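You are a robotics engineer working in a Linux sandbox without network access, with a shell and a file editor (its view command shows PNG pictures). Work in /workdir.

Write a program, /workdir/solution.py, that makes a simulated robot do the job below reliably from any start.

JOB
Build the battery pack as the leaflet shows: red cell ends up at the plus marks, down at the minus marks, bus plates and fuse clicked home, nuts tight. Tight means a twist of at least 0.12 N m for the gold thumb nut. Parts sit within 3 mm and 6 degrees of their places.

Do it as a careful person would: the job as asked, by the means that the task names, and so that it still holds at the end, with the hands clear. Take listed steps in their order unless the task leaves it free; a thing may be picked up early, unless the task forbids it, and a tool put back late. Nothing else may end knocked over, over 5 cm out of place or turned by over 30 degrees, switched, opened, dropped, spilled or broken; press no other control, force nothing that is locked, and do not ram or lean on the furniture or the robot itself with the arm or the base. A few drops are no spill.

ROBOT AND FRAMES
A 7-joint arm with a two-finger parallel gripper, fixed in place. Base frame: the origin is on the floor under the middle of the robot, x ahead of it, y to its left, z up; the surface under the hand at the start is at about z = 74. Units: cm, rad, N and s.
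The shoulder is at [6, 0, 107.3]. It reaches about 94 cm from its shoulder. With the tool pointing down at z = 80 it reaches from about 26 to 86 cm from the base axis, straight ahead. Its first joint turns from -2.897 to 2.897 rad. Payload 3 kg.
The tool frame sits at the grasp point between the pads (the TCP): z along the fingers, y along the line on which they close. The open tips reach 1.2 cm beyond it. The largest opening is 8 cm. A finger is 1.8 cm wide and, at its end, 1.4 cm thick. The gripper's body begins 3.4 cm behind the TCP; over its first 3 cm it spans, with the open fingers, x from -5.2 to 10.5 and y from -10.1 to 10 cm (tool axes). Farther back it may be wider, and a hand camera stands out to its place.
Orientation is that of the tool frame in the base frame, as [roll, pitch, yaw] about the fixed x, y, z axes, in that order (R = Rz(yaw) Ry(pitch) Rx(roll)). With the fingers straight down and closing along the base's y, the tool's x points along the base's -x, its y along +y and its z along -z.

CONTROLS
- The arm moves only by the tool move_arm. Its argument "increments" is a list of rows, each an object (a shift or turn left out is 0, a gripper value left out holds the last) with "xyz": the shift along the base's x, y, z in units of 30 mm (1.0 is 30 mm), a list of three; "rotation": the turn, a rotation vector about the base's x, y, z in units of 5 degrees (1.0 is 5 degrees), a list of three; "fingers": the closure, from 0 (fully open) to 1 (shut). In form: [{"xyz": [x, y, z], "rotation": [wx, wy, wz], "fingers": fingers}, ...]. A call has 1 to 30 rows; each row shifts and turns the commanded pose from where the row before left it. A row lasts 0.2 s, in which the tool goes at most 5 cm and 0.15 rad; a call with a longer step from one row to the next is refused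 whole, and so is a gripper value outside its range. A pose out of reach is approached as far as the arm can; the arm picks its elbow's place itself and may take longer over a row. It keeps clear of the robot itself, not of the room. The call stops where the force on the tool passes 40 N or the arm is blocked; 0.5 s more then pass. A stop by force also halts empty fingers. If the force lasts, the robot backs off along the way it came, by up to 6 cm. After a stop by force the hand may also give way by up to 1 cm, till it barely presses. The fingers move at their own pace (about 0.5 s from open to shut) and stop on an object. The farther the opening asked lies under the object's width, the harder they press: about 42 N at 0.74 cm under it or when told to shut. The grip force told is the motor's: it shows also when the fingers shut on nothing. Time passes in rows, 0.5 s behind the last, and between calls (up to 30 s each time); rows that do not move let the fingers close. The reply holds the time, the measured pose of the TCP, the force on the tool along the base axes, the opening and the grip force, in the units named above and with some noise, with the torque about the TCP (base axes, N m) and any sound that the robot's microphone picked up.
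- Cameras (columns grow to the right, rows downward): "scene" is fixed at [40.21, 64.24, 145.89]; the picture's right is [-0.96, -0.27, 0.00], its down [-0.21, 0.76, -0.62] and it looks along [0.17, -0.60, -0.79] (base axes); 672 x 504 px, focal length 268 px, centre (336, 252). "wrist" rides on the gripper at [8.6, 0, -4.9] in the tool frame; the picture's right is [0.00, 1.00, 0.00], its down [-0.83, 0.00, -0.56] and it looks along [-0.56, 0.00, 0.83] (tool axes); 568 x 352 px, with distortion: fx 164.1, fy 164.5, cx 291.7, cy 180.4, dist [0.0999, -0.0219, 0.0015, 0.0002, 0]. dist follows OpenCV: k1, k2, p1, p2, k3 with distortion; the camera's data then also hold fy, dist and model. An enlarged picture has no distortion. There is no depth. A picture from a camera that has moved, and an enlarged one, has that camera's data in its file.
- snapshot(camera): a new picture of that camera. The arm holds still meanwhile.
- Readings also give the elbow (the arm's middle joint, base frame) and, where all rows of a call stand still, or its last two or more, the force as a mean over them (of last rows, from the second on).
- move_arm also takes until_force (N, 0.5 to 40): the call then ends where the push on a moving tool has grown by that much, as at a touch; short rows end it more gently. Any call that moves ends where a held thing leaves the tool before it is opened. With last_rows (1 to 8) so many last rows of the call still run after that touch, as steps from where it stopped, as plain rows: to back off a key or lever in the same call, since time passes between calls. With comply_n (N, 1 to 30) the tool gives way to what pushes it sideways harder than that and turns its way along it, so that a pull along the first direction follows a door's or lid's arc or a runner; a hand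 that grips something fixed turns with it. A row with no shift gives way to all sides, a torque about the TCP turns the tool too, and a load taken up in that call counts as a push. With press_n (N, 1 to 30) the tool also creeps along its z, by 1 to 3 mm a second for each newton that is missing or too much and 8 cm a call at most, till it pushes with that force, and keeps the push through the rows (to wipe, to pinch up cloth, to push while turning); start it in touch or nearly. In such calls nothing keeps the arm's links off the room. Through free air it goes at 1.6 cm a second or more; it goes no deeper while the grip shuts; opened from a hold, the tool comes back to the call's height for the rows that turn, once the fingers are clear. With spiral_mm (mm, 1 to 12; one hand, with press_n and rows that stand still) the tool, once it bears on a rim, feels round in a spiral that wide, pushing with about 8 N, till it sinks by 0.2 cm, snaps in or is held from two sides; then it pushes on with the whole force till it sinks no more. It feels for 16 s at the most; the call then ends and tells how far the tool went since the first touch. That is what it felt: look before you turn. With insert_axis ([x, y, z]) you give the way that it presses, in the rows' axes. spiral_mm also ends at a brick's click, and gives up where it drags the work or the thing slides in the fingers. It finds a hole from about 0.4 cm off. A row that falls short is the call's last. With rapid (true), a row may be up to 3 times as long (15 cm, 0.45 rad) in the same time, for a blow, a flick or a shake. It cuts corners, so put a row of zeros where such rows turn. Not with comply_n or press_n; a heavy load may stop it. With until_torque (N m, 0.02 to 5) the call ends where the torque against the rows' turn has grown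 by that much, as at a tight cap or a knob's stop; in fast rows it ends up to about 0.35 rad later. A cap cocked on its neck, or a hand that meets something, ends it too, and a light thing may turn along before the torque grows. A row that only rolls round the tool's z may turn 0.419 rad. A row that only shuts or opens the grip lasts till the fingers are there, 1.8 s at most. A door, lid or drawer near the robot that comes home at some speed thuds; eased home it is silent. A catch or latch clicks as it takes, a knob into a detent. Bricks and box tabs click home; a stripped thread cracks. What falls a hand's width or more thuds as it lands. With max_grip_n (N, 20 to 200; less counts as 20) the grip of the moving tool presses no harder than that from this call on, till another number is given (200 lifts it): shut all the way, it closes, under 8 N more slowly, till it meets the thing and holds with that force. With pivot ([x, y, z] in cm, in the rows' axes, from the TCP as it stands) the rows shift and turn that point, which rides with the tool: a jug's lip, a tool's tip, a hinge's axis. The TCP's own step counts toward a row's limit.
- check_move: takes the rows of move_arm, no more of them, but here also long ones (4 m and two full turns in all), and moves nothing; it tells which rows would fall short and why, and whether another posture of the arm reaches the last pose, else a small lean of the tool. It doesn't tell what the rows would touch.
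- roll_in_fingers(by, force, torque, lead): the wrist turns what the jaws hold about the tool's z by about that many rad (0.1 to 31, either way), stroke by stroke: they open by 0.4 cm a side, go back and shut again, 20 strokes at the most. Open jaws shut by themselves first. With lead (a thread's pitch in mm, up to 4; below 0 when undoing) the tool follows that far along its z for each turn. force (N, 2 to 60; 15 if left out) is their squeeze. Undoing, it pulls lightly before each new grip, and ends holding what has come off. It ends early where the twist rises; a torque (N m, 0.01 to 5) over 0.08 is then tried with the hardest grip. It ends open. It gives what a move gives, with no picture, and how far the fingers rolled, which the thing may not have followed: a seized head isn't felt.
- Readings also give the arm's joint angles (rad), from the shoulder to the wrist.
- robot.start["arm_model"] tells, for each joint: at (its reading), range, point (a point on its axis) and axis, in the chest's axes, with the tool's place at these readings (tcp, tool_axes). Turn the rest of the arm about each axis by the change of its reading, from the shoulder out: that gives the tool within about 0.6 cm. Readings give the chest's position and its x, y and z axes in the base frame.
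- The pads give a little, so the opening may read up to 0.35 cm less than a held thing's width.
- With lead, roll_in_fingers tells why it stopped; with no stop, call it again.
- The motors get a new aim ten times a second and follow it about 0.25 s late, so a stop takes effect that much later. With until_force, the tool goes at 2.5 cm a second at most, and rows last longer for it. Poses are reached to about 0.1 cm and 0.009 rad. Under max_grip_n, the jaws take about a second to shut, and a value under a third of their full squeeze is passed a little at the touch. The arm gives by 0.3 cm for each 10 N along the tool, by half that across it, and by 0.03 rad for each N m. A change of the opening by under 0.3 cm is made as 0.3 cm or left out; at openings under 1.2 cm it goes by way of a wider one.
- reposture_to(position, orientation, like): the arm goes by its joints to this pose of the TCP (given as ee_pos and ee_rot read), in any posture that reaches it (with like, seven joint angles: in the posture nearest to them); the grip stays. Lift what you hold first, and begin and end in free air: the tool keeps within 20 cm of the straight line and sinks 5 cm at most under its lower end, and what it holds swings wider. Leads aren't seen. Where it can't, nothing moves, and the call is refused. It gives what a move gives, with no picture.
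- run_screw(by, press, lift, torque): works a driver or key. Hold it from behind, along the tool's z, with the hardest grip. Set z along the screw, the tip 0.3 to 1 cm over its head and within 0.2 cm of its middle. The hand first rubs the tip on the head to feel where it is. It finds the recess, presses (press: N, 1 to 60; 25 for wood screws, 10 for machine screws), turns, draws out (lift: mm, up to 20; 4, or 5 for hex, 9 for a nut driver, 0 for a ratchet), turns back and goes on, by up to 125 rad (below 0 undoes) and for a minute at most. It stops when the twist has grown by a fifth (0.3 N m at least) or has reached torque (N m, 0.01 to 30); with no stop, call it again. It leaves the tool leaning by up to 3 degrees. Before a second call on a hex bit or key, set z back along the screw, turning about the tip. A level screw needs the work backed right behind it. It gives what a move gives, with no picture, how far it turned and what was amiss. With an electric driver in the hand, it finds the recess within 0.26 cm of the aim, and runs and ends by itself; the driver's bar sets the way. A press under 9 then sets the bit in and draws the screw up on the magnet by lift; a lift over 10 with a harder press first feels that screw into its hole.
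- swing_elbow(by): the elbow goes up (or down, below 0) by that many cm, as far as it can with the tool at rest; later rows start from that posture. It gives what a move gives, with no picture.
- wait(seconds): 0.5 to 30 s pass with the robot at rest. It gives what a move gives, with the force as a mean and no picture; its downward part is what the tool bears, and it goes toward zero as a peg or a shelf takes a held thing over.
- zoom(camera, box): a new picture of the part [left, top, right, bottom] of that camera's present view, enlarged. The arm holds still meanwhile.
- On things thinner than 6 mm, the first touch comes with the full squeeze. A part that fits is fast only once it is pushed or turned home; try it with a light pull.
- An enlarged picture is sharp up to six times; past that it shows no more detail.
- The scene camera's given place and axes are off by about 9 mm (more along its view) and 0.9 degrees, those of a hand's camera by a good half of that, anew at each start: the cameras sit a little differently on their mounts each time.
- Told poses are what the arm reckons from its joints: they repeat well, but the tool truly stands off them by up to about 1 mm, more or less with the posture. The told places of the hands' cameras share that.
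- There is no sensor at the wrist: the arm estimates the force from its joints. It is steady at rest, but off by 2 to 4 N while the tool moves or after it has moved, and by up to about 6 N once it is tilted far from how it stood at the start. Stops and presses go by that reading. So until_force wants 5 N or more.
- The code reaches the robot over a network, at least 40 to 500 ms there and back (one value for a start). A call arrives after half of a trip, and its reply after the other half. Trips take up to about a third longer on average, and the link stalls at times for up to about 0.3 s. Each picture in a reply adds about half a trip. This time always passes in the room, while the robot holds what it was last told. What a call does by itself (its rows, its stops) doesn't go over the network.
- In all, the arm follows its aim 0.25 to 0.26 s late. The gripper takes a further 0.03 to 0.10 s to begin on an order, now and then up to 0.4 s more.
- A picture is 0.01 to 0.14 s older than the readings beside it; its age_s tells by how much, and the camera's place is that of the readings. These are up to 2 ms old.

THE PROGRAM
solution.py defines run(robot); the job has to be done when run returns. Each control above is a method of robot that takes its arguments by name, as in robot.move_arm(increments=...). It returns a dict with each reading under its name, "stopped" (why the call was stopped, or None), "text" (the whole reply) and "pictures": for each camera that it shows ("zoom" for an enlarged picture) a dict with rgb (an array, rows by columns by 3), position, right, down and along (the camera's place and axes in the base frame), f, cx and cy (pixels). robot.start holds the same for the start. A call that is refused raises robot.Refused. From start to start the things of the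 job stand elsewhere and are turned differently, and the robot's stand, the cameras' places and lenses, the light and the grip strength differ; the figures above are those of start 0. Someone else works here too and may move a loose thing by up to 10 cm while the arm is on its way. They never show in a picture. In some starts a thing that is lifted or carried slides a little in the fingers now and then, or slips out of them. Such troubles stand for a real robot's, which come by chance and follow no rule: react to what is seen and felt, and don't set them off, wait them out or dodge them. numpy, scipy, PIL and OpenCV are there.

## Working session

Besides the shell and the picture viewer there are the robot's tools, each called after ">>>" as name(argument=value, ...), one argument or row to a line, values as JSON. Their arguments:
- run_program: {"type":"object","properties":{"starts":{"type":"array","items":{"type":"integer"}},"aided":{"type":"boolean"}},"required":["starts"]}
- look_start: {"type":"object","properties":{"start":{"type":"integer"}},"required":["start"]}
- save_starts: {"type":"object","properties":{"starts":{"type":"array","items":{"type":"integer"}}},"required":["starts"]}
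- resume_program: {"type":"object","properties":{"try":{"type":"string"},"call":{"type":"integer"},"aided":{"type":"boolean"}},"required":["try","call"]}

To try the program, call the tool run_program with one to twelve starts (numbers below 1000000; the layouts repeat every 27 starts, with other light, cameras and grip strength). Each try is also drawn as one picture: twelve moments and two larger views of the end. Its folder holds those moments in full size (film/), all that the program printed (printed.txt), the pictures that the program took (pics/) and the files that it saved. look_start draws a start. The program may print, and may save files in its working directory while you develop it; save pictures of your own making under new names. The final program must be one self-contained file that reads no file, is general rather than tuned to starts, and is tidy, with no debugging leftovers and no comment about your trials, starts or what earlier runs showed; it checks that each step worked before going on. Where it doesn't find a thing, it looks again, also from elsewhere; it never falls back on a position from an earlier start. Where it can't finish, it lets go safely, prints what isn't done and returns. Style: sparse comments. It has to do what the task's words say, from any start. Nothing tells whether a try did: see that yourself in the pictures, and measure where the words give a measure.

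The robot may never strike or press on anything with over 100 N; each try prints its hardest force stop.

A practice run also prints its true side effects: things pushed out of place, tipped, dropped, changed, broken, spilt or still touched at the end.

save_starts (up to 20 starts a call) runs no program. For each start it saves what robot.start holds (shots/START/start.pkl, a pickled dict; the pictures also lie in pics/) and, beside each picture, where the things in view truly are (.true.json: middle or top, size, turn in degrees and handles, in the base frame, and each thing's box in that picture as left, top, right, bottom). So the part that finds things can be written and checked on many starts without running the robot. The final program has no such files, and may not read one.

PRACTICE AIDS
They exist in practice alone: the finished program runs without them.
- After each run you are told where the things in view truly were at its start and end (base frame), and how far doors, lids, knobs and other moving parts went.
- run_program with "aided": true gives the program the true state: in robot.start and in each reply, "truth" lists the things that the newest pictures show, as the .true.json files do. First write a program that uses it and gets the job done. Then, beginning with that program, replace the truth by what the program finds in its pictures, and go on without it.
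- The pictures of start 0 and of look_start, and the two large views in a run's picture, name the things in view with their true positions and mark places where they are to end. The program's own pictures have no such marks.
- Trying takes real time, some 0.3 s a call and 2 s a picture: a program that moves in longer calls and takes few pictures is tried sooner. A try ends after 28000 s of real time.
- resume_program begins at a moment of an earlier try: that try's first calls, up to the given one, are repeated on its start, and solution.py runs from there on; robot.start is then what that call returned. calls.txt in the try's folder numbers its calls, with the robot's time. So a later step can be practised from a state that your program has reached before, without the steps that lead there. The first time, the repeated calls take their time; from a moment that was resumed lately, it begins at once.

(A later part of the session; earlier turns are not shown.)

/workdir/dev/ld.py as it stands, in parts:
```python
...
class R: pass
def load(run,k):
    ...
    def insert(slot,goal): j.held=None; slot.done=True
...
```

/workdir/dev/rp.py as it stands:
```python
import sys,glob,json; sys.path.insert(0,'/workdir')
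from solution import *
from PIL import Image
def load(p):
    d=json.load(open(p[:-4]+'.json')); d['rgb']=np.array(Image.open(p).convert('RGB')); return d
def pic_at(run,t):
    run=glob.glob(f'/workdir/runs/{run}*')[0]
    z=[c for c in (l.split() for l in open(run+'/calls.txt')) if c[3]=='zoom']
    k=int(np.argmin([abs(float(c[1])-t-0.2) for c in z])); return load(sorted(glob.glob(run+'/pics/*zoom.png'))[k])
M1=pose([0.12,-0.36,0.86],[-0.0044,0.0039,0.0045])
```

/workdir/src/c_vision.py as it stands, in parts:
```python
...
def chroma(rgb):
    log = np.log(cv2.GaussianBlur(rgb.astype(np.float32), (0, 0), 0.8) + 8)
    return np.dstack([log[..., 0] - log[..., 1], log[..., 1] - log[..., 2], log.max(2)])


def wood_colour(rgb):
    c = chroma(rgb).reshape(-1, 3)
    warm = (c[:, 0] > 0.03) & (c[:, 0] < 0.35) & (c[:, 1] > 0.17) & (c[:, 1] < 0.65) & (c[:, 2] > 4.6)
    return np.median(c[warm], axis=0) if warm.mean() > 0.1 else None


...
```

>>> save_starts(
  starts=[120,121,122,123,124,125,126,127,128,129,130,131,132,133,134,135,136,137,138,139],
)

```text
shots/120: start.pkl, pics/000_scene.true.json, pics/000_wrist.true.json
shots/121: start.pkl, pics/000_scene.true.json, pics/000_wrist.true.json
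shots/122: start.pkl, pics/000_scene.true.json, pics/000_wrist.true.json
shots/123: start.pkl, pics/000_scene.true.json, pics/000_wrist.true.json
shots/124: start.pkl, pics/000_scene.true.json, pics/000_wrist.true.json
shots/125: start.pkl, pics/000_scene.true.json, pics/000_wrist.true.json
shots/126: start.pkl, pics/000_scene.true.json, pics/000_wrist.true.json
shots/127: start.pkl, pics/000_scene.true.json, pics/000_wrist.true.json
shots/128: start.pkl, pics/000_scene.true.json, pics/000_wrist.true.json
shots/129: start.pkl, pics/000_scene.true.json, pics/000_wrist.true.json
shots/130: start.pkl, pics/000_scene.true.json, pics/000_wrist.true.json
shots/131: start.pkl, pics/000_scene.true.json, pics/000_wrist.true.json
shots/132: start.pkl, pics/000_scene.true.json, pics/000_wrist.true.json
shots/133: start.pkl, pics/000_scene.true.json, pics/000_wrist.true.json
shots/134: start.pkl, pics/000_scene.true.json, pics/000_wrist.true.json
shots/135: start.pkl, pics/000_scene.true.json, pics/000_wrist.true.json
shots/136: start.pkl, pics/000_scene.true.json, pics/000_wrist.true.json
shots/137: start.pkl, pics/000_scene.true.json, pics/000_wrist.true.json
shots/138: start.pkl, pics/000_scene.true.json, pics/000_wrist.true.json
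shots/139: start.pkl, pics/000_scene.true.json, pics/000_wrist.true.json
```

>>> save_starts(
  starts=[140,141,142,143,144,145,146,147,148,149,150,151,152,153,154,155,156,157,158,47],
)

```text
shots/140: start.pkl, pics/000_scene.true.json, pics/000_wrist.true.json
shots/141: start.pkl, pics/000_scene.true.json, pics/000_wrist.true.json
shots/142: start.pkl, pics/000_scene.true.json, pics/000_wrist.true.json
shots/143: start.pkl, pics/000_scene.true.json, pics/000_wrist.true.json
shots/144: start.pkl, pics/000_scene.true.json, pics/000_wrist.true.json
shots/145: start.pkl, pics/000_scene.true.json, pics/000_wrist.true.json
shots/146: start.pkl, pics/000_scene.true.json, pics/000_wrist.true.json
shots/147: start.pkl, pics/000_scene.true.json, pics/000_wrist.true.json
shots/148: start.pkl, pics/000_scene.true.json, pics/000_wrist.true.json
shots/149: start.pkl, pics/000_scene.true.json, pics/000_wrist.true.json
shots/150: start.pkl, pics/000_scene.true.json, pics/000_wrist.true.json
shots/151: start.pkl, pics/000_scene.true.json, pics/000_wrist.true.json
shots/152: start.pkl, pics/000_scene.true.json, pics/000_wrist.true.json
shots/153: start.pkl, pics/000_scene.true.json, pics/000_wrist.true.json
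shots/154: start.pkl, pics/000_scene.true.json, pics/000_wrist.true.json
shots/155: start.pkl, pics/000_scene.true.json, pics/000_wrist.true.json
shots/156: start.pkl, pics/000_scene.true.json, pics/000_wrist.true.json
shots/157: start.pkl, pics/000_scene.true.json, pics/000_wrist.true.json
shots/158: start.pkl, pics/000_scene.true.json, pics/000_wrist.true.json
shots/47: start.pkl, pics/000_scene.true.json, pics/000_wrist.true.json
```

```bash
cd /workdir/dev; cat > t_x.py <<'E'
import sys; sys.path.insert(0,'/workdir/dev')
from ld import *
import os
print=S._b.print
rows=[]
for s in sorted(map(int,os.listdir('/workdir/shots'))):
    st=pickle.load(open(f'/workdir/shots/{s}/start.pkl','rb')); rgb=st['pictures']['wrist']['rgb']
    c=chroma(rgb); w=wood_colour(rgb)
    if w is None: rows.append((s,0,0,0,0,0,0)); continue
    m=(abs(c[...,0]-w[0])<.15)&(abs(c[...,1]-w[1])<.15)&(c[...,2]>4.4); m=cv2.erode(np.uint8(m),np.ones((7,7)))>0
    g=rgb[...,1].astype(np.float32); noise=np.median(abs(g-cv2.GaussianBlur(g,(0,0),1.5))[m])
    gx=np.hypot(cv2.Sobel(g,5,1,0),cv2.Sobel(g,5,0,1)); gb=cv2.GaussianBlur(g,(0,0),1.5); gy=np.hypot(cv2.Sobel(gb,5,1,0),cv2.Sobel(gb,5,0,1))
    sharp=np.percentile(gx,99.5)/np.percentile(gy,99.5)
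    rows.append((s,*w[:2].round(2),int(np.median(rgb[...,1][m])),round((rgb[...,0][m]>251).mean(),2),round(noise,2),round(sharp,2)))
R=np.array(rows,float)
for k,n in enumerate('a b G clip noise sharp'.split(),1):
    o=np.argsort(R[:,k]); f=lambda i:' '.join(f'{int(R[j,0])}:{R[j,k]:g}' for j in i)
    print(n,'| low',f(o[:6]),'| high',f(o[-7:]),'| 47:',R[R[:,0]==47,k])
E
python3 t_x.py
```

```text
a | low 24:0.07 132:0.07 1:0.1 136:0.11 155:0.11 125:0.12 | high 139:0.21 146:0.21 118:0.22 108:0.22 117:0.22 20:0.23 137:0.25 | 47: [0.16]
b | low 25:0.2 132:0.21 102:0.22 151:0.22 23:0.24 22:0.24 | high 10:0.33 137:0.33 107:0.33 120:0.35 148:0.35 129:0.36 20:0.37 | 47: [0.25]
G | low 148:125 22:132 151:135 119:138 131:139 14:139 | high 134:204 47:207 115:217 143:224 3:227 21:231 24:253 | 47: [207.]
clip | low 0:0 1:0 2:0 5:0 7:0 6:0 | high 143:0.51 129:0.51 10:0.55 115:0.64 3:0.77 21:0.8 24:0.95 | 47: [0.33]
noise | low 131:0.77 142:0.82 23:0.83 110:0.85 152:0.86 2:0.88 | high 145:1.9 9:1.9 134:1.91 47:2.02 6:2.05 101:2.05 106:2.15 | 47: [2.01999998]
sharp | low 134:1.47 102:1.51 130:1.56 10:1.57 155:1.58 11:1.59 | high 121:2.17 115:2.19 17:2.21 137:2.24 104:2.25 127:2.41 19:2.42 | 47: [2.02999997]
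```

>>> run_program(
  starts=[115,143,148,132,134,106,137,129],
)

```text
start 115: the program ran to its end; ended at 1181 s after 554 calls; force stops 0; side effects: none; picture: runs/039_start115/film.png
truly, at the start (base frame, cm): lithium cell middle [42.6, 37.2, 77.5], turned 29.0 degrees; lithium cell middle [58.3, 28.7, 77.9], turned 90.0 degrees; lithium cell middle [58.3, 33.5, 77.9], turned 90.0 degrees; lithium cell middle [53.5, 28.7, 77.9], turned 90.0 degrees; lithium cell middle [66.3, 41.7, 77.5], turned 62.0 degrees; lithium cell middle [63.1, 28.7, 77.9], turned 90.0 degrees; lithium cell middle [63.1, 33.5, 77.9], turned 90.0 degrees; lithium cell middle [67.9, 28.7, 77.9], turned 90.0 degrees; grey cell spacer middle [40.6, 8.1, 75.0], turned -84.0 degrees; blue pack lid middle [61.6, -6.9, 75.7], turned -112.0 degrees; copper bus plate middle [67.8, 20.0, 74.6], turned -66.0 degrees; copper bus plate middle [67.0, 13.3, 74.6], turned -90.0 degrees; gold thumb nut middle [48.3, 6.7, 74.6], turned -52.0 degrees; gold thumb nut middle [73.6, 19.2, 74.6], turned -144.0 degrees; orange fuse middle [69.1, 4.7, 74.4], turned 125.0 degrees; cell holder middle [56.0, 12.0, 79.4], turned -90.0 degrees
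truly, at the end (base frame, cm): lithium cell middle [54.7, 10.7, 78.4], turned 16.0 degrees; lithium cell middle [54.7, 15.7, 78.4], turned -34.0 degrees; lithium cell middle [54.7, 8.2, 78.4], turned 102.0 degrees; lithium cell middle [54.7, 13.2, 78.4], turned 76.0 degrees; grey cell spacer middle [55.9, 12.0, 81.6], turned -90.0 degrees; blue pack lid middle [55.9, 12.0, 83.5], turned -90.0 degrees; gold thumb nut middle [56.0, 18.2, 84.1], turned -26.0 degrees; gold thumb nut middle [56.0, 5.8, 84.1], turned -159.0 degrees; orange fuse middle [55.9, 13.0, 85.3], turned -90.0 degrees; cell holder middle [56.0, 12.0, 79.4], turned -90.0 degrees; battery pack leaflet middle [86.9, 15.2, 87.3], turned -90.0 degrees
[1181] The pack is built.

start 143: the program ran to its end; ended at 1692 s after 873 calls; force stops 0; side effects: none; picture: runs/039_start143/film.png
truly, at the start (base frame, cm): lithium cell middle [62.3, 26.4, 77.5], turned -49.0 degrees; lithium cell middle [73.6, 17.0, 75.4], turned -152.0 degrees; lithium cell middle [73.3, 28.5, 77.9], turned 90.0 degrees; lithium cell middle [68.5, 23.7, 77.9], turned 90.0 degrees; lithium cell middle [83.7, 36.6, 77.5], turned 93.0 degrees; lithium cell middle [77.5, 17.2, 75.0], turned 0.0 degrees; lithium cell middle [78.1, 28.5, 77.9], turned 90.0 degrees; lithium cell middle [82.9, 23.7, 77.9], turned 90.0 degrees; grey cell spacer middle [64.6, -18.0, 75.0], turned -64.0 degrees; blue pack lid middle [76.0, -14.4, 75.7], turned -96.0 degrees; copper bus plate middle [84.1, 14.4, 74.6], turned -60.0 degrees; copper bus plate middle [87.1, 2.1, 74.6], turned -96.0 degrees; gold thumb nut middle [80.4, 2.8, 74.6], turned -59.0 degrees; gold thumb nut middle [87.3, -3.5, 74.6], turned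 118.0 degrees; orange fuse middle [84.3, -16.6, 74.4], turned -9.0 degrees; cell holder middle [71.0, 7.0, 79.4], turned -90.0 degrees
truly, at the end (base frame, cm): lithium cell middle [69.7, 8.2, 78.4], turned 86.0 degrees; lithium cell middle [69.8, 5.7, 78.4], turned 79.0 degrees; lithium cell middle [69.7, 10.7, 78.4], turned 11.0 degrees; lithium cell middle [69.8, 3.2, 78.4], turned -79.0 degrees; grey cell spacer middle [71.0, 7.0, 81.6], turned 90.0 degrees; blue pack lid middle [71.0, 7.0, 83.5], turned -90.0 degrees; gold thumb nut middle [71.0, 13.2, 84.1], turned 176.0 degrees; gold thumb nut middle [71.0, 0.8, 84.1], turned 94.0 degrees; orange fuse middle [71.0, 8.0, 85.3], turned 90.0 degrees; cell holder middle [71.0, 7.0, 79.4], turned -90.0 degrees; battery pack leaflet middle [103.8, 6.7, 87.3], turned -84.0 degrees
[630] red-down cell at (-1.25, -1.25): the part left the fingers
[1090] lid: the lid is no longer where it was seen
[1692] The pack is built.

start 148: the program ran to its end; ended at 1171 s after 612 calls; force stops 0; side effects: none; picture: runs/039_start148/film.png
truly, at the start (base frame, cm): lithium cell middle [23.3, 57.5, 75.0], turned -45.0 degrees; lithium cell middle [35.1, 61.5, 77.9], turned 135.0 degrees; lithium cell middle [31.7, 64.9, 77.9], turned 135.0 degrees; lithium cell middle [31.7, 58.1, 77.9], turned 135.0 degrees; lithium cell middle [43.3, 77.7, 77.5], turned 76.0 degrees; lithium cell middle [38.5, 64.9, 77.9], turned 135.0 degrees; lithium cell middle [35.1, 68.3, 77.9], turned 135.0 degrees; lithium cell middle [41.9, 68.3, 77.9], turned 135.0 degrees; grey cell spacer middle [51.0, 27.1, 75.0], turned -7.0 degrees; blue pack lid middle [63.1, 38.6, 75.7], turned -41.0 degrees;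 copper bus plate middle [44.4, 61.2, 74.6], turned -166.0 degrees; copper bus plate middle [53.2, 58.2, 74.6], turned -143.0 degrees; gold thumb nut middle [55.7, 46.6, 74.6], turned -46.0 degrees; gold thumb nut middle [60.8, 53.3, 74.6], turned -140.0 degrees; orange fuse middle [62.9, 48.1, 74.4], turned -96.0 degrees; cell holder middle [45.3, 48.1, 79.4], turned -45.0 degrees
truly, at the end (base frame, cm): lithium cell middle [45.2, 46.4, 78.4], turned -120.0 degrees; lithium cell middle [41.7, 49.8, 78.4], turned 105.0 degrees; lithium cell middle [47.1, 44.6, 78.4], turned 166.0 degrees; lithium cell middle [43.5, 48.1, 78.4], turned 121.0 degrees; grey cell spacer middle [45.2, 48.1, 81.6], turned 136.0 degrees; blue pack lid middle [45.2, 48.1, 83.5], turned -44.0 degrees; gold thumb nut middle [40.8, 52.5, 84.1], turned 129.0 degrees; gold thumb nut middle [49.7, 43.8, 84.1], turned -171.0 degrees; orange fuse middle [44.4, 48.9, 85.3], turned -44.0 degrees; cell holder middle [45.2, 48.1, 79.4], turned -44.0 degrees; battery pack leaflet middle [72.8, 64.7, 87.3], turned -51.0 degrees
[1170] The pack is built.

start 132: the program ran to its end; ended at 1122 s after 566 calls; force stops 0; side effects: none; picture: runs/039_start132/film.png
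truly, at the start (base frame, cm): lithium cell middle [18.4, 50.2, 77.5], turned -123.0 degrees; lithium cell middle [30.7, 44.3, 77.5], turned 86.0 degrees; lithium cell middle [24.6, 64.9, 77.9], turned 135.0 degrees; lithium cell middle [24.6, 58.1, 77.9], turned 135.0 degrees; lithium cell middle [20.0, 74.3, 77.5], turned -8.0 degrees; lithium cell middle [31.4, 64.9, 77.9], turned 135.0 degrees; lithium cell middle [28.0, 68.3, 77.9], turned 135.0 degrees; lithium cell middle [34.8, 68.3, 77.9], turned 135.0 degrees; grey cell spacer middle [30.6, 30.7, 75.0], turned 105.0 degrees; blue pack lid middle [58.0, 37.4, 75.7], turned -46.0 degrees; copper bus plate middle [38.1, 61.1, 74.6], turned -172.0 degrees; copper bus plate middle [43.9, 56.3, 74.6], turned -36.0 degrees; gold thumb nut middle [52.4, 51.3, 74.6], turned -61.0 degrees; gold thumb nut middle [53.8, 59.8, 74.6], turned -75.0 degrees; orange fuse middle [67.7, 42.8, 74.4], turned 113.0 degrees; cell holder middle [38.2, 48.1, 79.4], turned -45.0 degrees
truly, at the end (base frame, cm): lithium cell middle [38.2, 46.3, 78.4], turned -54.0 degrees; lithium cell middle [34.7, 49.7, 78.4], turned 104.0 degrees; lithium cell middle [40.0, 44.5, 78.4], turned 151.0 degrees; lithium cell middle [36.5, 48.0, 78.4], turned 135.0 degrees; grey cell spacer middle [38.2, 48.0, 81.6], turned 135.0 degrees; blue pack lid middle [38.3, 48.0, 83.5], turned -45.0 degrees; gold thumb nut middle [33.8, 52.4, 84.1], turned -84.0 degrees; gold thumb nut middle [42.6, 43.7, 84.1], turned -87.0 degrees; orange fuse middle [37.6, 48.7, 85.3], turned -45.0 degrees; cell holder middle [38.2, 48.1, 79.4], turned -44.0 degrees; battery pack leaflet middle [65.3, 67.8, 87.3], turned -47.0 degrees
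[1122] The pack is built.

start 134: the program ran to its end; ended at 1577 s after 699 calls; force stops 0; side effects: none; picture: runs/039_start134/film.png
truly, at the start (base frame, cm): lithium cell middle [21.6, 56.4, 77.5], turned -170.0 degrees; lithium cell middle [29.3, 63.0, 77.5], turned -123.0 degrees; lithium cell middle [24.6, 72.0, 77.9], turned 135.0 degrees; lithium cell middle [24.6, 65.2, 77.9], turned 135.0 degrees; lithium cell middle [22.7, 83.9, 77.5], turned -90.0 degrees; lithium cell middle [31.4, 72.0, 77.9], turned 135.0 degrees; lithium cell middle [28.0, 75.4, 77.9], turned 135.0 degrees; lithium cell middle [34.8, 75.4, 77.9], turned 135.0 degrees; grey cell spacer middle [46.7, 36.9, 75.0], turned 172.0 degrees; blue pack lid middle [65.8, 43.7, 75.7], turned -136.0 degrees; copper bus plate middle [46.2, 71.0, 74.6], turned -62.0 degrees; copper bus plate middle [39.8, 67.9, 74.6], turned -58.0 degrees; gold thumb nut middle [49.3, 48.2, 74.6], turned -157.0 degrees; gold thumb nut middle [60.7, 61.6, 74.6], turned -166.0 degrees; orange fuse middle [55.7, 54.9, 74.4], turned -27.0 degrees
truly, at the end (base frame, cm): lithium cell middle [34.7, 56.8, 78.4], turned 146.0 degrees; lithium cell middle [38.2, 53.3, 78.4], turned -123.0 degrees; lithium cell middle [40.0, 51.6, 78.4], turned 168.0 degrees; lithium cell middle [36.5, 55.1, 78.4], turned 166.0 degrees; grey cell spacer middle [38.2, 55.1, 81.6], turned -45.0 degrees; blue pack lid middle [38.2, 55.1, 83.5], turned -45.0 degrees; gold thumb nut middle [33.8, 59.5, 84.1], turned 142.0 degrees; gold thumb nut middle [42.6, 50.7, 84.1], turned -93.0 degrees; orange fuse middle [37.5, 55.9, 85.3], turned 135.0 degrees; cell holder middle [38.2, 55.1, 79.4], turned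 -45.0 degrees; battery pack leaflet middle [64.8, 76.4, 87.3], turned -42.0 degrees
[763] bus plate 2: the bus plate is no longer where it was seen
[1577] The pack is built.

start 106: the program ran to its end; ended at 1594 s after 810 calls; force stops 0; side effects: none; picture: runs/039_start106/film.png
truly, at the start (base frame, cm): lithium cell middle [25.2, 53.0, 77.5], turned 80.0 degrees; lithium cell middle [42.7, 61.4, 77.5], turned 54.0 degrees; lithium cell middle [31.7, 64.9, 77.9], turned 135.0 degrees; lithium cell middle [31.7, 58.1, 77.9], turned 135.0 degrees; lithium cell middle [47.7, 79.2, 77.5], turned 110.0 degrees; lithium cell middle [38.5, 64.9, 77.9], turned 135.0 degrees; lithium cell middle [35.1, 68.3, 77.9], turned 135.0 degrees; lithium cell middle [41.9, 68.3, 77.9], turned 135.0 degrees; grey cell spacer middle [67.6, 34.3, 75.0], turned -144.0 degrees; blue pack lid middle [40.7, 40.7, 75.7], turned 143.0 degrees; copper bus plate middle [50.5, 64.0, 74.6], turned -137.0 degrees; copper bus plate middle [52.0, 56.2, 74.6], turned 139.0 degrees; gold thumb nut middle [53.4, 36.3, 74.6], turned 81.0 degrees; gold thumb nut middle [61.5, 51.5, 74.6], turned -55.0 degrees; orange fuse middle [59.8, 39.1, 74.4], turned -115.0 degrees
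truly, at the end (base frame, cm): lithium cell middle [47.0, 44.5, 78.4], turned -69.0 degrees; lithium cell middle [45.2, 46.3, 78.4], turned -10.0 degrees; lithium cell middle [41.7, 49.8, 78.4], turned 102.0 degrees; lithium cell middle [43.5, 48.0, 78.4], turned 121.0 degrees; grey cell spacer middle [45.2, 48.0, 81.6], turned -45.0 degrees; blue pack lid middle [45.2, 48.1, 83.5], turned -45.0 degrees; gold thumb nut middle [40.8, 52.4, 84.1], turned 60.0 degrees; gold thumb nut middle [49.6, 43.7, 84.1], turned -92.0 degrees; orange fuse middle [44.5, 48.8, 85.3], turned -45.0 degrees; cell holder middle [45.2, 48.0, 79.4], turned -45.0 degrees; battery pack leaflet middle [72.8, 65.2, 87.3], turned -54.0 degrees
[484] red-down cell at (3.75, 1.25): the part left the fingers
[912] bus plate 2: the bus plate is no longer where it was seen
[1594] The pack is built.

start 137: the program ran to its end; ended at 1622 s after 768 calls; force stops 0; side effects: none; picture: runs/039_start137/film.png
truly, at the start (base frame, cm): lithium cell middle [44.0, 25.9, 77.5], turned -97.0 degrees; lithium cell middle [58.3, 18.7, 77.9], turned 90.0 degrees; lithium cell middle [58.3, 23.5, 77.9], turned 90.0 degrees; lithium cell middle [53.5, 18.7, 77.9], turned 90.0 degrees; lithium cell middle [74.1, 31.9, 77.5], turned 153.0 degrees; lithium cell middle [63.1, 18.7, 77.9], turned 90.0 degrees; lithium cell middle [63.1, 23.5, 77.9], turned 90.0 degrees; lithium cell middle [67.9, 18.7, 77.9], turned 90.0 degrees; grey cell spacer middle [53.0, -18.1, 75.0], turned 39.0 degrees; blue pack lid middle [44.9, 7.9, 75.7], turned 67.0 degrees; copper bus plate middle [70.4, 9.8, 74.6], turned 149.0 degrees; copper bus plate middle [66.2, 2.0, 74.6], turned 168.0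 degrees; gold thumb nut middle [63.0, -8.6, 74.6], turned -92.0 degrees; gold thumb nut middle [69.7, -7.5, 74.6], turned -156.0 degrees; orange fuse middle [67.4, -23.0, 74.4], turned 66.0 degrees; cell holder middle [56.0, 2.0, 79.4], turned -90.0 degrees
truly, at the end (base frame, cm): lithium cell middle [54.7, -1.8, 78.4], turned -100.0 degrees; lithium cell middle [54.7, 0.7, 78.4], turned 92.0 degrees; lithium cell middle [54.8, 5.8, 78.4], turned 59.0 degrees; lithium cell middle [54.7, 3.3, 78.4], turned 75.0 degrees; grey cell spacer middle [55.9, 2.0, 81.6], turned 89.0 degrees; blue pack lid middle [56.0, 2.0, 83.5], turned -91.0 degrees; gold thumb nut middle [56.1, 8.2, 84.1], turned -80.0 degrees; gold thumb nut middle [55.9, -4.2, 84.1], turned -171.0 degrees; orange fuse middle [56.0, 3.0, 85.3], turned -91.0 degrees; cell holder middle [56.0, 2.0, 79.4], turned -91.0 degrees; battery pack leaflet middle [88.2, 3.8, 87.3], turned -98.0 degrees
[9] the arm fell short
[473] red-down cell at (3.75, 1.25): the part left the fingers
[866] bus plate 1: the part left the fingers
[1621] The pack is built.

start 129: the program ran to its end; ended at 1189 s after 578 calls; force stops 0; side effects: none; picture: runs/039_start129/film.png
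truly, at the start (base frame, cm): lithium cell middle [17.7, 65.1, 77.9], turned 135.0 degrees; lithium cell middle [27.2, 61.7, 77.5], turned -112.0 degrees; lithium cell middle [21.1, 68.4, 77.9], turned 135.0 degrees; lithium cell middle [21.1, 61.7, 77.9], turned 135.0 degrees; lithium cell middle [27.9, 75.2, 77.9], turned 135.0 degrees; lithium cell middle [27.9, 68.4, 77.9], turned 135.0 degrees; lithium cell middle [24.5, 71.8, 77.9], turned 135.0 degrees; lithium cell middle [31.3, 71.8, 77.9], turned 135.0 degrees; grey cell spacer middle [20.8, 46.5, 75.0], turned -34.0 degrees; blue pack lid middle [52.9, 37.0, 75.7], turned 125.0 degrees; copper bus plate middle [37.5, 69.7, 74.6], turned -2.0 degrees; copper bus plate middle [40.4, 59.9, 74.6], turned 54.0 degrees; gold thumb nut middle [49.2, 49.3, 74.6], turned -52.0 degrees; gold thumb nut middle [53.1, 52.7, 74.6], turned -174.0 degrees; orange fuse middle [63.7, 48.1, 74.4], turned -50.0 degrees
truly, at the end (base frame, cm): lithium cell middle [34.6, 49.8, 78.4], turned 91.0 degrees; lithium cell middle [31.1, 53.3, 78.4], turned 11.0 degrees; lithium cell middle [36.4, 48.1, 78.4], turned 137.0 degrees; lithium cell middle [32.8, 51.6, 78.4], turned 121.0 degrees; grey cell spacer middle [34.6, 51.6, 81.6], turned -45.0 degrees; blue pack lid middle [34.6, 51.6, 83.5], turned -45.0 degrees; gold thumb nut middle [30.2, 56.0, 84.1], turned -39.0 degrees; gold thumb nut middle [39.0, 47.2, 84.1], turned 157.0 degrees; orange fuse middle [33.9, 52.3, 85.3], turned -45.0 degrees; cell holder middle [34.6, 51.6, 79.4], turned -45.0 degrees; battery pack leaflet middle [64.4, 66.9, 87.3], turned -45.0 degrees
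[1188] The pack is built.
```

```bash
cd /workdir && ls && ls dev runs 2>/dev/null | head -100 && cat build.sh
```

```text
base.py
build.sh
dev
log.txt
mont.py
pics
runs
shots
solution.py
src
start0
summ.py
table.txt
dev:
col.py
debug.py
dims.py
dr.py
dr.sh
ed.py
final_v1.py
final_v2.py
fit_holder.py
hcmp.py
hs.py
ins.py
ld.py
log.txt
mc.py
o.sh
odd.py
res.sh
rp.py
rs.sh
stat.py
t_21.py
t_bare.py
t_cell.py
t_col.py
t_col2.py
t_det.py
t_fuse.py
t_h.py
t_hand.py
t_held.py
t_nut.py
t_one.py
t_plan.py
t_play.py
t_sup.py
t_sur.py
t_x.py
tri.py
tri2.py
tri3.py
vis0.py

runs:
002_start1
003_start1
004_start1
005_start1
006_start1
007_start1
008_start1
009_start1
010_start0
010_start10
010_start11
010_start13
010_start2
010_start3
010_start4
010_start6
010_start8
010_start9
011_start1
012_start1
013_start1
014_start1
015_start1
015_start2
015_start3
015_start4
016_start0
016_start5
016_start8
016_start9
017_start10
017_start13
017_start29
017_start30
017_start6
017_start8
018_start11
018_start12
018_start33
018_start35
018_start40
018_start7
019_start33
019_start35
019_start36
019_start62
020_start27
020_start28
020_start31
020_start32
020_start34
020_start36
020_start37
020_start38
021_start37
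#!/bin/sh
cd /workdir
if [ "$1" = final ]; then cat src/[a-z]_*.py | grep -v '^ *DEBUG(' > solution.py; else cat src/[a-z]_*.py dev/debug.py > solution.py; fi
python3 -c "import solution"
```

```bash
cd /workdir && cat dev/o.sh; wc -l src/*
```

```text
#!/bin/sh
python3 /workdir/dev/odd.py "$@" | sed -E "s/'the tool went since the first touch: (\[[^]]*\])'.*/went \1/; s/, fuse stand//; s/ yaw [-0-9.]+//; s/; the commanded pose.*//; s/, 'stopped: the twist at the wrist rose to the torque asked for'/ TIGHT/" | cut -c1-190
  128 src/a_geom.py
  175 src/b_parts.py
  456 src/c_vision.py
  291 src/d_plan.py
  140 src/e_arm.py
  753 src/f_job.py
 1943 total
```

```bash
cd /workdir && ls runs | tail -30; sh dev/o.sh 039 2>&1 | head -150
```

```text
030_start21
030_start22
030_start23
030_start24
030_start25
030_start26
031_start21
031_start24
031_start26
032_start26
032_start48
032_start51
032_start53
033_start26
034_start41
034_start42
034_start43
034_start44
034_start45
034_start46
034_start47
034_start80
039_start106
039_start115
039_start129
039_start132
039_start134
039_start137
039_start143
039_start148
== 039_start106
[91] survey d001 [jig, leaflet, tray] cell:8 lid:1 bus plate:2 fuse:1 spacer:1 nut:2
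[188] held d009 d [0.1, -0.01, 1.35] [-0.0, -0.4, 0.0] sup 0.95
[271] plan cost 9.6/12.7 w 2.08 open 3.4 [47.7, 79.3, 80.9] turn 193 lean 52 -> [16.5, 50.6, 80.9] turn 102 lean 52
[284] near d019 cell [47.62, 79.27, 77.58] tilt 0.0 d [-0.07, -0.06, 0.0] sup 0.69 col 0.00
   [484] z 90.33 w 0.0 F [0.7, 1.2, 0.9] ['heard: thud', 'stopped in row 12: the held thing left the tool
!!! red-down cell at (3.75, 1.25): the part left the fingers
[492] part d041 [-0.23, -0.03, -0.01] sup 0.34 tilt 174.9 False
[550] survey d044 [jig, tray, leaflet] cell:2 lid:1 bus plate:2 fuse:1 spacer:1 nut:2
[848] blocked 0.82
   [856] z 83.75 w 1.45 F [0.1, -1.5, 1.9] [went [-0.42, -0.21, -0.52]
[905] near d077 bus plate [50.5, 64.01, 74.08] tilt 0.0 d [0.0, -0.0, 0.0] sup 0.01 col 0.00
[912] relook d078 bus plate [50.14, 63.62, 74.08] tilt 0.0 d [-0.36, -0.4, 0.0] sup 0.01 col 0.00
!!! bus plate 2: the bus plate is no longer where it was seen
[966] survey d079 [jig, tray, leaflet] lid:1 bus plate:1 fuse:1 nut:2
   [1272] z 85.1 w 2.55 F [-0.4, -2.3, 0.2] ['fingers rolled: 3.578', 'strokes: 4' TIGHT]
[1496] near d101 fuse [60.1, 39.04, 74.52] tilt 90.0 d [0.01, -0.01, 0.0] sup 0.64 col 1.00
[1508] held d103 d [-0.09, 0.03, 0.0] [0.0, 0.0, 0.3] sup 0.68
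[1524] plan cost 3.1/5.8 w 2.86 open 4.2 [60.5, 24.6, 75.9] turn 112 lean 52 -> [45.4, 49.8, 86.8] turn 174 lean -38
[1566] part d109 [-0.03, -0.0, -0.12] sup 0.57 tilt 1.1 True
!!! The pack is built.
== 039_start115
[91] survey d001 [jig, leaflet, tray] cell:8 lid:1 bus plate:2 fuse:1 spacer:1 nut:2
   [905] z 84.92 w 2.57 F [0.0, 0.4, -0.8] ['fingers rolled: 0.035', 'strokes: 2' TIGHT]
[1121] near d073 fuse [68.75, 4.53, 74.39] tilt 90.0 d [0.02, -0.02, 0.0] sup 0.66 col 1.00
[1127] held d074 d [0.01, -0.04, 0.01] [-0.5, -0.0, 0.8] sup 0.67
!!! The pack is built.
== 039_start129
[88] survey d001 [jig, leaflet, tray] cell:8 lid:1 bus plate:2 fuse:1 spacer:1 nut:2
   [858] z 84.89 w 2.59 F [0.5, -0.2, -0.4] ['fingers rolled: 0.716', 'strokes: 2' TIGHT]
[1074] near d073 fuse [64.01, 48.53, 74.52] tilt 90.0 d [0.0, 0.05, 0.0] sup 0.65 col 1.00
[1144] blocked 1.25
   [1149] z 87.25 w 2.83 F [-0.2, -2.0, -0.9] [went [-0.28, -0.04, -0.72]
!!! The pack is built.
== 039_start132
[79] survey d001 [jig, leaflet, tray] cell:8 lid:1 bus plate:2 fuse:1 spacer:1 nut:2
   [788] z 84.86 w 2.58 F [-0.1, -0.2, 0.0] ['fingers rolled: 6.353', 'strokes: 5' TIGHT]
[1020] near d073 fuse [67.33, 42.6, 74.47] tilt 90.0 d [0.04, 0.01, 0.0] sup 0.62 col 1.00
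[1026] held d074 d [-0.1, -0.07, 0.02] [-0.1, -0.0, -0.5] sup 0.56
[1074] blocked 0.9
   [1091] z 86.94 w 2.83 F [1.0, 3.0, 7.6] [went [0.07, -0.03, -0.43]
!!! The pack is built.
== 039_start134
[93] survey d001 [jig, leaflet, tray] cell:8 lid:1 bus plate:2 fuse:1 spacer:1 nut:2
[213] survey d006 [jig, tray, leaflet] cell:8 lid:1 bus plate:2 fuse:1 spacer:1 nut:2
[402] near d023 cell [22.7, 83.99, 77.57] tilt 0.0 d [0.0, -0.0, 0.0] sup 0.68 col 1.00
[493] plan cost 1.1/5.4 w 2.08 open 3.4 [34.8, 75.5, 81.3] turn 21 lean -20 -> [36.4, 55.3, 83.7] turn 59 lean -20
[532] part d036 [0.02, 0.01, -0.0] sup 0.68 tilt 179.7 True
[698] near d053 bus plate [39.7, 67.91, 74.07] tilt 0.0 d [-0.05, -0.05, 0.0] sup 0.67 col 1.00
[763] relook d059 bus plate [45.22, 72.13, 74.07] tilt 0.0 d [-1.02, 1.04, 0.0] sup 0.00 col 0.00
!!! bus plate 2: the bus plate is no longer where it was seen
[819] survey d060 [jig, tray, leaflet] lid:1 bus plate:1 fuse:1 nut:2
[914] blocked 1.26
   [917] z 83.47 w 5.25 F [-0.7, -0.8, 2.9] [went [-0.02, -0.04, -1.17]
   [1146] z 84.96 w 2.64 F [-0.1, 2.3, 2.7] ['fingers rolled: 5.236', 'strokes: 7']
   [1252] z 84.9 w 2.7 F [-0.6, -0.6, 2.9] ['fingers rolled: 2.88', 'strokes: 7' TIGHT]
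[1476] plan cost 4.3/7.9 w 2.86 open 3.2 [55.3, 54.2, 75.6] turn 16 lean -0 -> [50.1, 34.9, 75.6] turn 97 lean -0
[1482] near d082 fuse [55.94, 55.39, 74.51] tilt 90.0 d [0.02, -0.01, 0.0] sup 0.64 col 1.00
[1487] held d083 d [-0.31, -0.01, 0.11] [0.0, -1.8, -0.0] sup 0.88
[1516] relook d086 fuse [49.54, 35.6, 74.51] tilt 90.0 d [0.36, -0.26, 0.0] sup 0.78 col 0.49
[1516] plan cost 2.5/6.5 w 2.86 open 4.2 [50.7, 34.4, 75.6] turn -84 lean 47 -> [36.7, 55.1, 87.1] turn -16 lean -43
[1536] held d089 d [-0.02, -0.04, -0.02] [-0.0, 0.0, 0.0] sup 0.67
[1542] blocked 1.23
   [1547] z 87.08 w 2.84 F [1.5, 0.3, 1.5] [went [-0.21, -0.13, -0.76]
!!! The pack is built.
== 039_start137
   [9] z 107.95 w 8.0 F [0.9, -1.5, -1.0] ['out of reach, approached as far as the arm can: row 12 (row 12: the arm is stretched; short by 0.7 cm and 0.0 rad)']
!!! the arm fell short
[119] survey d001 [jig, leaflet, tray] cell:8 lid:1 bus plate:2 fuse:1 spacer:1 nut:2
[272] held d014 d [0.01, 0.11, 0.33] [0.0, -0.5, -0.1] sup 0.57
   [473] z 90.19 w 0.0 F [-0.3, -1.2, -1.4] ['stopped in row 7: the held thing left the tool
!!! red-down cell at (3.75, 1.25): the part left the fingers
[480] part d037 [-0.17, 0.16, -0.02] sup 0.33 tilt 174.5 False
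[543] survey d040 [jig, tray, leaflet] cell:2 lid:1 bus plate:2 fuse:1 spacer:1 nut:2
[627] plan cost 2.7/5.4 w 2.08 open 3.4 [64.7, 21.1, 77.5] turn 160 lean -29 -> [40.3, 28.3, 80.3] turn 80 lean 55
[634] near d047 cell [62.17, 21.03, 76.21] tilt 96.0 d [0.03, -0.04, 0.0] sup 0.53 col 0.00
[640] held d048 d [-0.32, 0.01, -0.27] [0.0, -7.6, 0.0] sup 0.85
[723] survey d051 [jig, tray, leaflet] cell:1 lid:1 bus plate:2 fuse:1 spacer:1 nut:2
   [866] z 85.43 w 0.0 F [1.7, -0.7, -1.3] ['stopped in row 7: the held thing left the tool
!!! bus plate 1: the part left the fingers
[880] part d065 [0.0, -0.0, -0.03] sup 0.41 tilt 0.4 False
[943] survey d068 [jig, tray, leaflet] lid:1 bus plate:2 fuse:1 nut:2
   [1320] z 85.17 w 2.7 F [0.8, -0.9, 0.2] ['fingers rolled: 4.608', 'strokes: 4' TIGHT]
[1539] plan cost 3.2/5.3 w 2.86 open 4.2 [68.6, -23.6, 75.7] turn 176 lean -29 -> [57.2, 3.0, 87.1] turn -4 lean 61
[1570] blocked 1.54
   [1575] z 87.19 w 2.84 F [-0.4, 0.5, 0.4] [went [-0.08, -0.06, -0.73]
[1582] held d098 d [-0.27, 0.01, 0.13] [0.0, -1.7, -0.0] sup 0.89
!!! The pack is built.
== 039_start143
[92] survey d001 [jig, leaflet, tray] cell:8 lid:1 bus plate:2 fuse:1 spacer:1 nut:2
[130] plan cost 3.6/7.7 w 2.08 open 2.4 [73.4, 19.1, 75.7] turn 78 lean -10 -> [55.6, -0.3, 75.5] turn 91 lean -15
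[163] near d006 cell [55.61, -1.94, 75.05] tilt 90.0 d [-0.0, 0.25, 0.0] sup 0.54 col 1.00
[229] held d014 d [-0.0, 0.19, -0.0] [0.9, -0.0, -2.4] sup 0.65
[273] near d018 cell [55.59, -1.91, 75.05] tilt 90.0 d [-0.02, 0.13, 0.0] sup 0.58 col 1.00
[383] held d029 d [0.11, -0.02, 1.08] [1.1, -0.7, -0.0] sup 0.97
[521] near d043 cell [83.76, 36.74, 77.51] tilt 0.0 d [0.12, -0.02, 0.0] sup 0.63 col 1.00
[614] plan cost 1.2/5.4 w 2.08 open 3.4 [83.0, 24.0, 81.2] turn 13 lean -20 -> [69.8, 8.5, 83.6] turn 56 lean -20
   [630] z 91.13 w 0.0 F [-0.6, 2.1, 0.1] ['stopped in row 6: the held thing left the tool
!!! red-down cell at (-1.25, -1.25): the part left the fingers
[637] part d055 [0.09, 0.4, -0.04] sup 0.39 tilt 171.2 False
[696] survey d058 [jig, tray, leaflet] cell:3 lid:1 bus plate:2 fuse:1 spacer:1 nut:2
[780] near d065 cell [77.93, 28.74, 77.91] tilt 180.0 d [-0.18, -0.05, 0.0] sup 0.67 col 1.00
[824] plan cost 3.0/5.3 w 2.08 open 3.4 [80.2, 26.3, 77.1] turn -19 lean -29 -> [55.6, 27.2, 76.6] turn 62 lean 56
[836] held d071 d [-0.16, 0.07, -0.18] [-0.0, -3.4, -0.0] sup 0.67
[860] near d073 cell [55.64, 25.93, 77.51] tilt 180.0 d [0.03, -0.28, 0.0] sup 0.67 col 0.00
[869] relook d074 cell [55.65, 25.86, 77.51] tilt 180.0 d [0.03, -0.36, 0.0] sup 0.84 col 0.85
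[985] held d086 d [-0.0, -0.01, 0.42] [-2.8, -4.6, -1.5] sup 0.93
[1083] near d095 lid [76.27, -13.82, 74.01] tilt 0.0 d [0.19, 0.44, 0.0] sup 0.19 col 0.00
[1090] relook d096 lid [76.12, -14.05, 74.01] tilt 0.0 d [0.04, 0.21, 0.0] sup 0.23 col 0.00
!!! lid: the lid is no longer where it was seen
[1139] survey d097 [jig, tray, leaflet] lid:1 fuse:1 nut:2
   [1387] z 84.82 w 2.58 F [0.9, 1.5, -1.3] ['fingers rolled: 0.977', 'strokes: 2' TIGHT]
[1610] plan cost 2.4/6.6 w 2.86 open 4.2 [49.3, -13.4, 75.6] turn 107 lean 47 -> [69.9, 8.1, 87.0] turn -7 lean -43
!!! The pack is built.
== 039_start148
[80] survey d001 [jig, leaflet, tray] cell:8 lid:1 bus plate:2 fuse:1 spacer:1 nut:2
[148] near d006 cell [21.06, 46.14, 77.5] tilt 0.0 d [0.07, -0.01, 0.0] sup 0.56 col 0.00
[279] plan cost 2.5/5.5 w 2.08 open 3.4 [43.4, 77.7, 80.9] turn 176 lean 30 -> [45.3, 46.3, 81.8] turn -5 lean 30
   [848] z 85.4 w 2.54 F [-2.1, -2.7, -2.5] ['fingers rolled: 2.478', 'strokes: 4' TIGHT]
[1071] held d079 d [-0.05, -0.01, 0.0] [0.0, -0.0, -1.6] sup 0.66
[1095] plan cost 2.7/5.3 w 2.86 open 4.2 [33.7, 37.9, 75.8] turn 81 lean 52 -> [45.5, 49.6, 86.7] turn 174 lean -38
[1122] blocked 1.22
   [1140] z 86.44 w 2.85 F [-4.3, -1.0, 7.0] [went [-0.09, 0.14, -0.49]
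!!! The pack is built.
```

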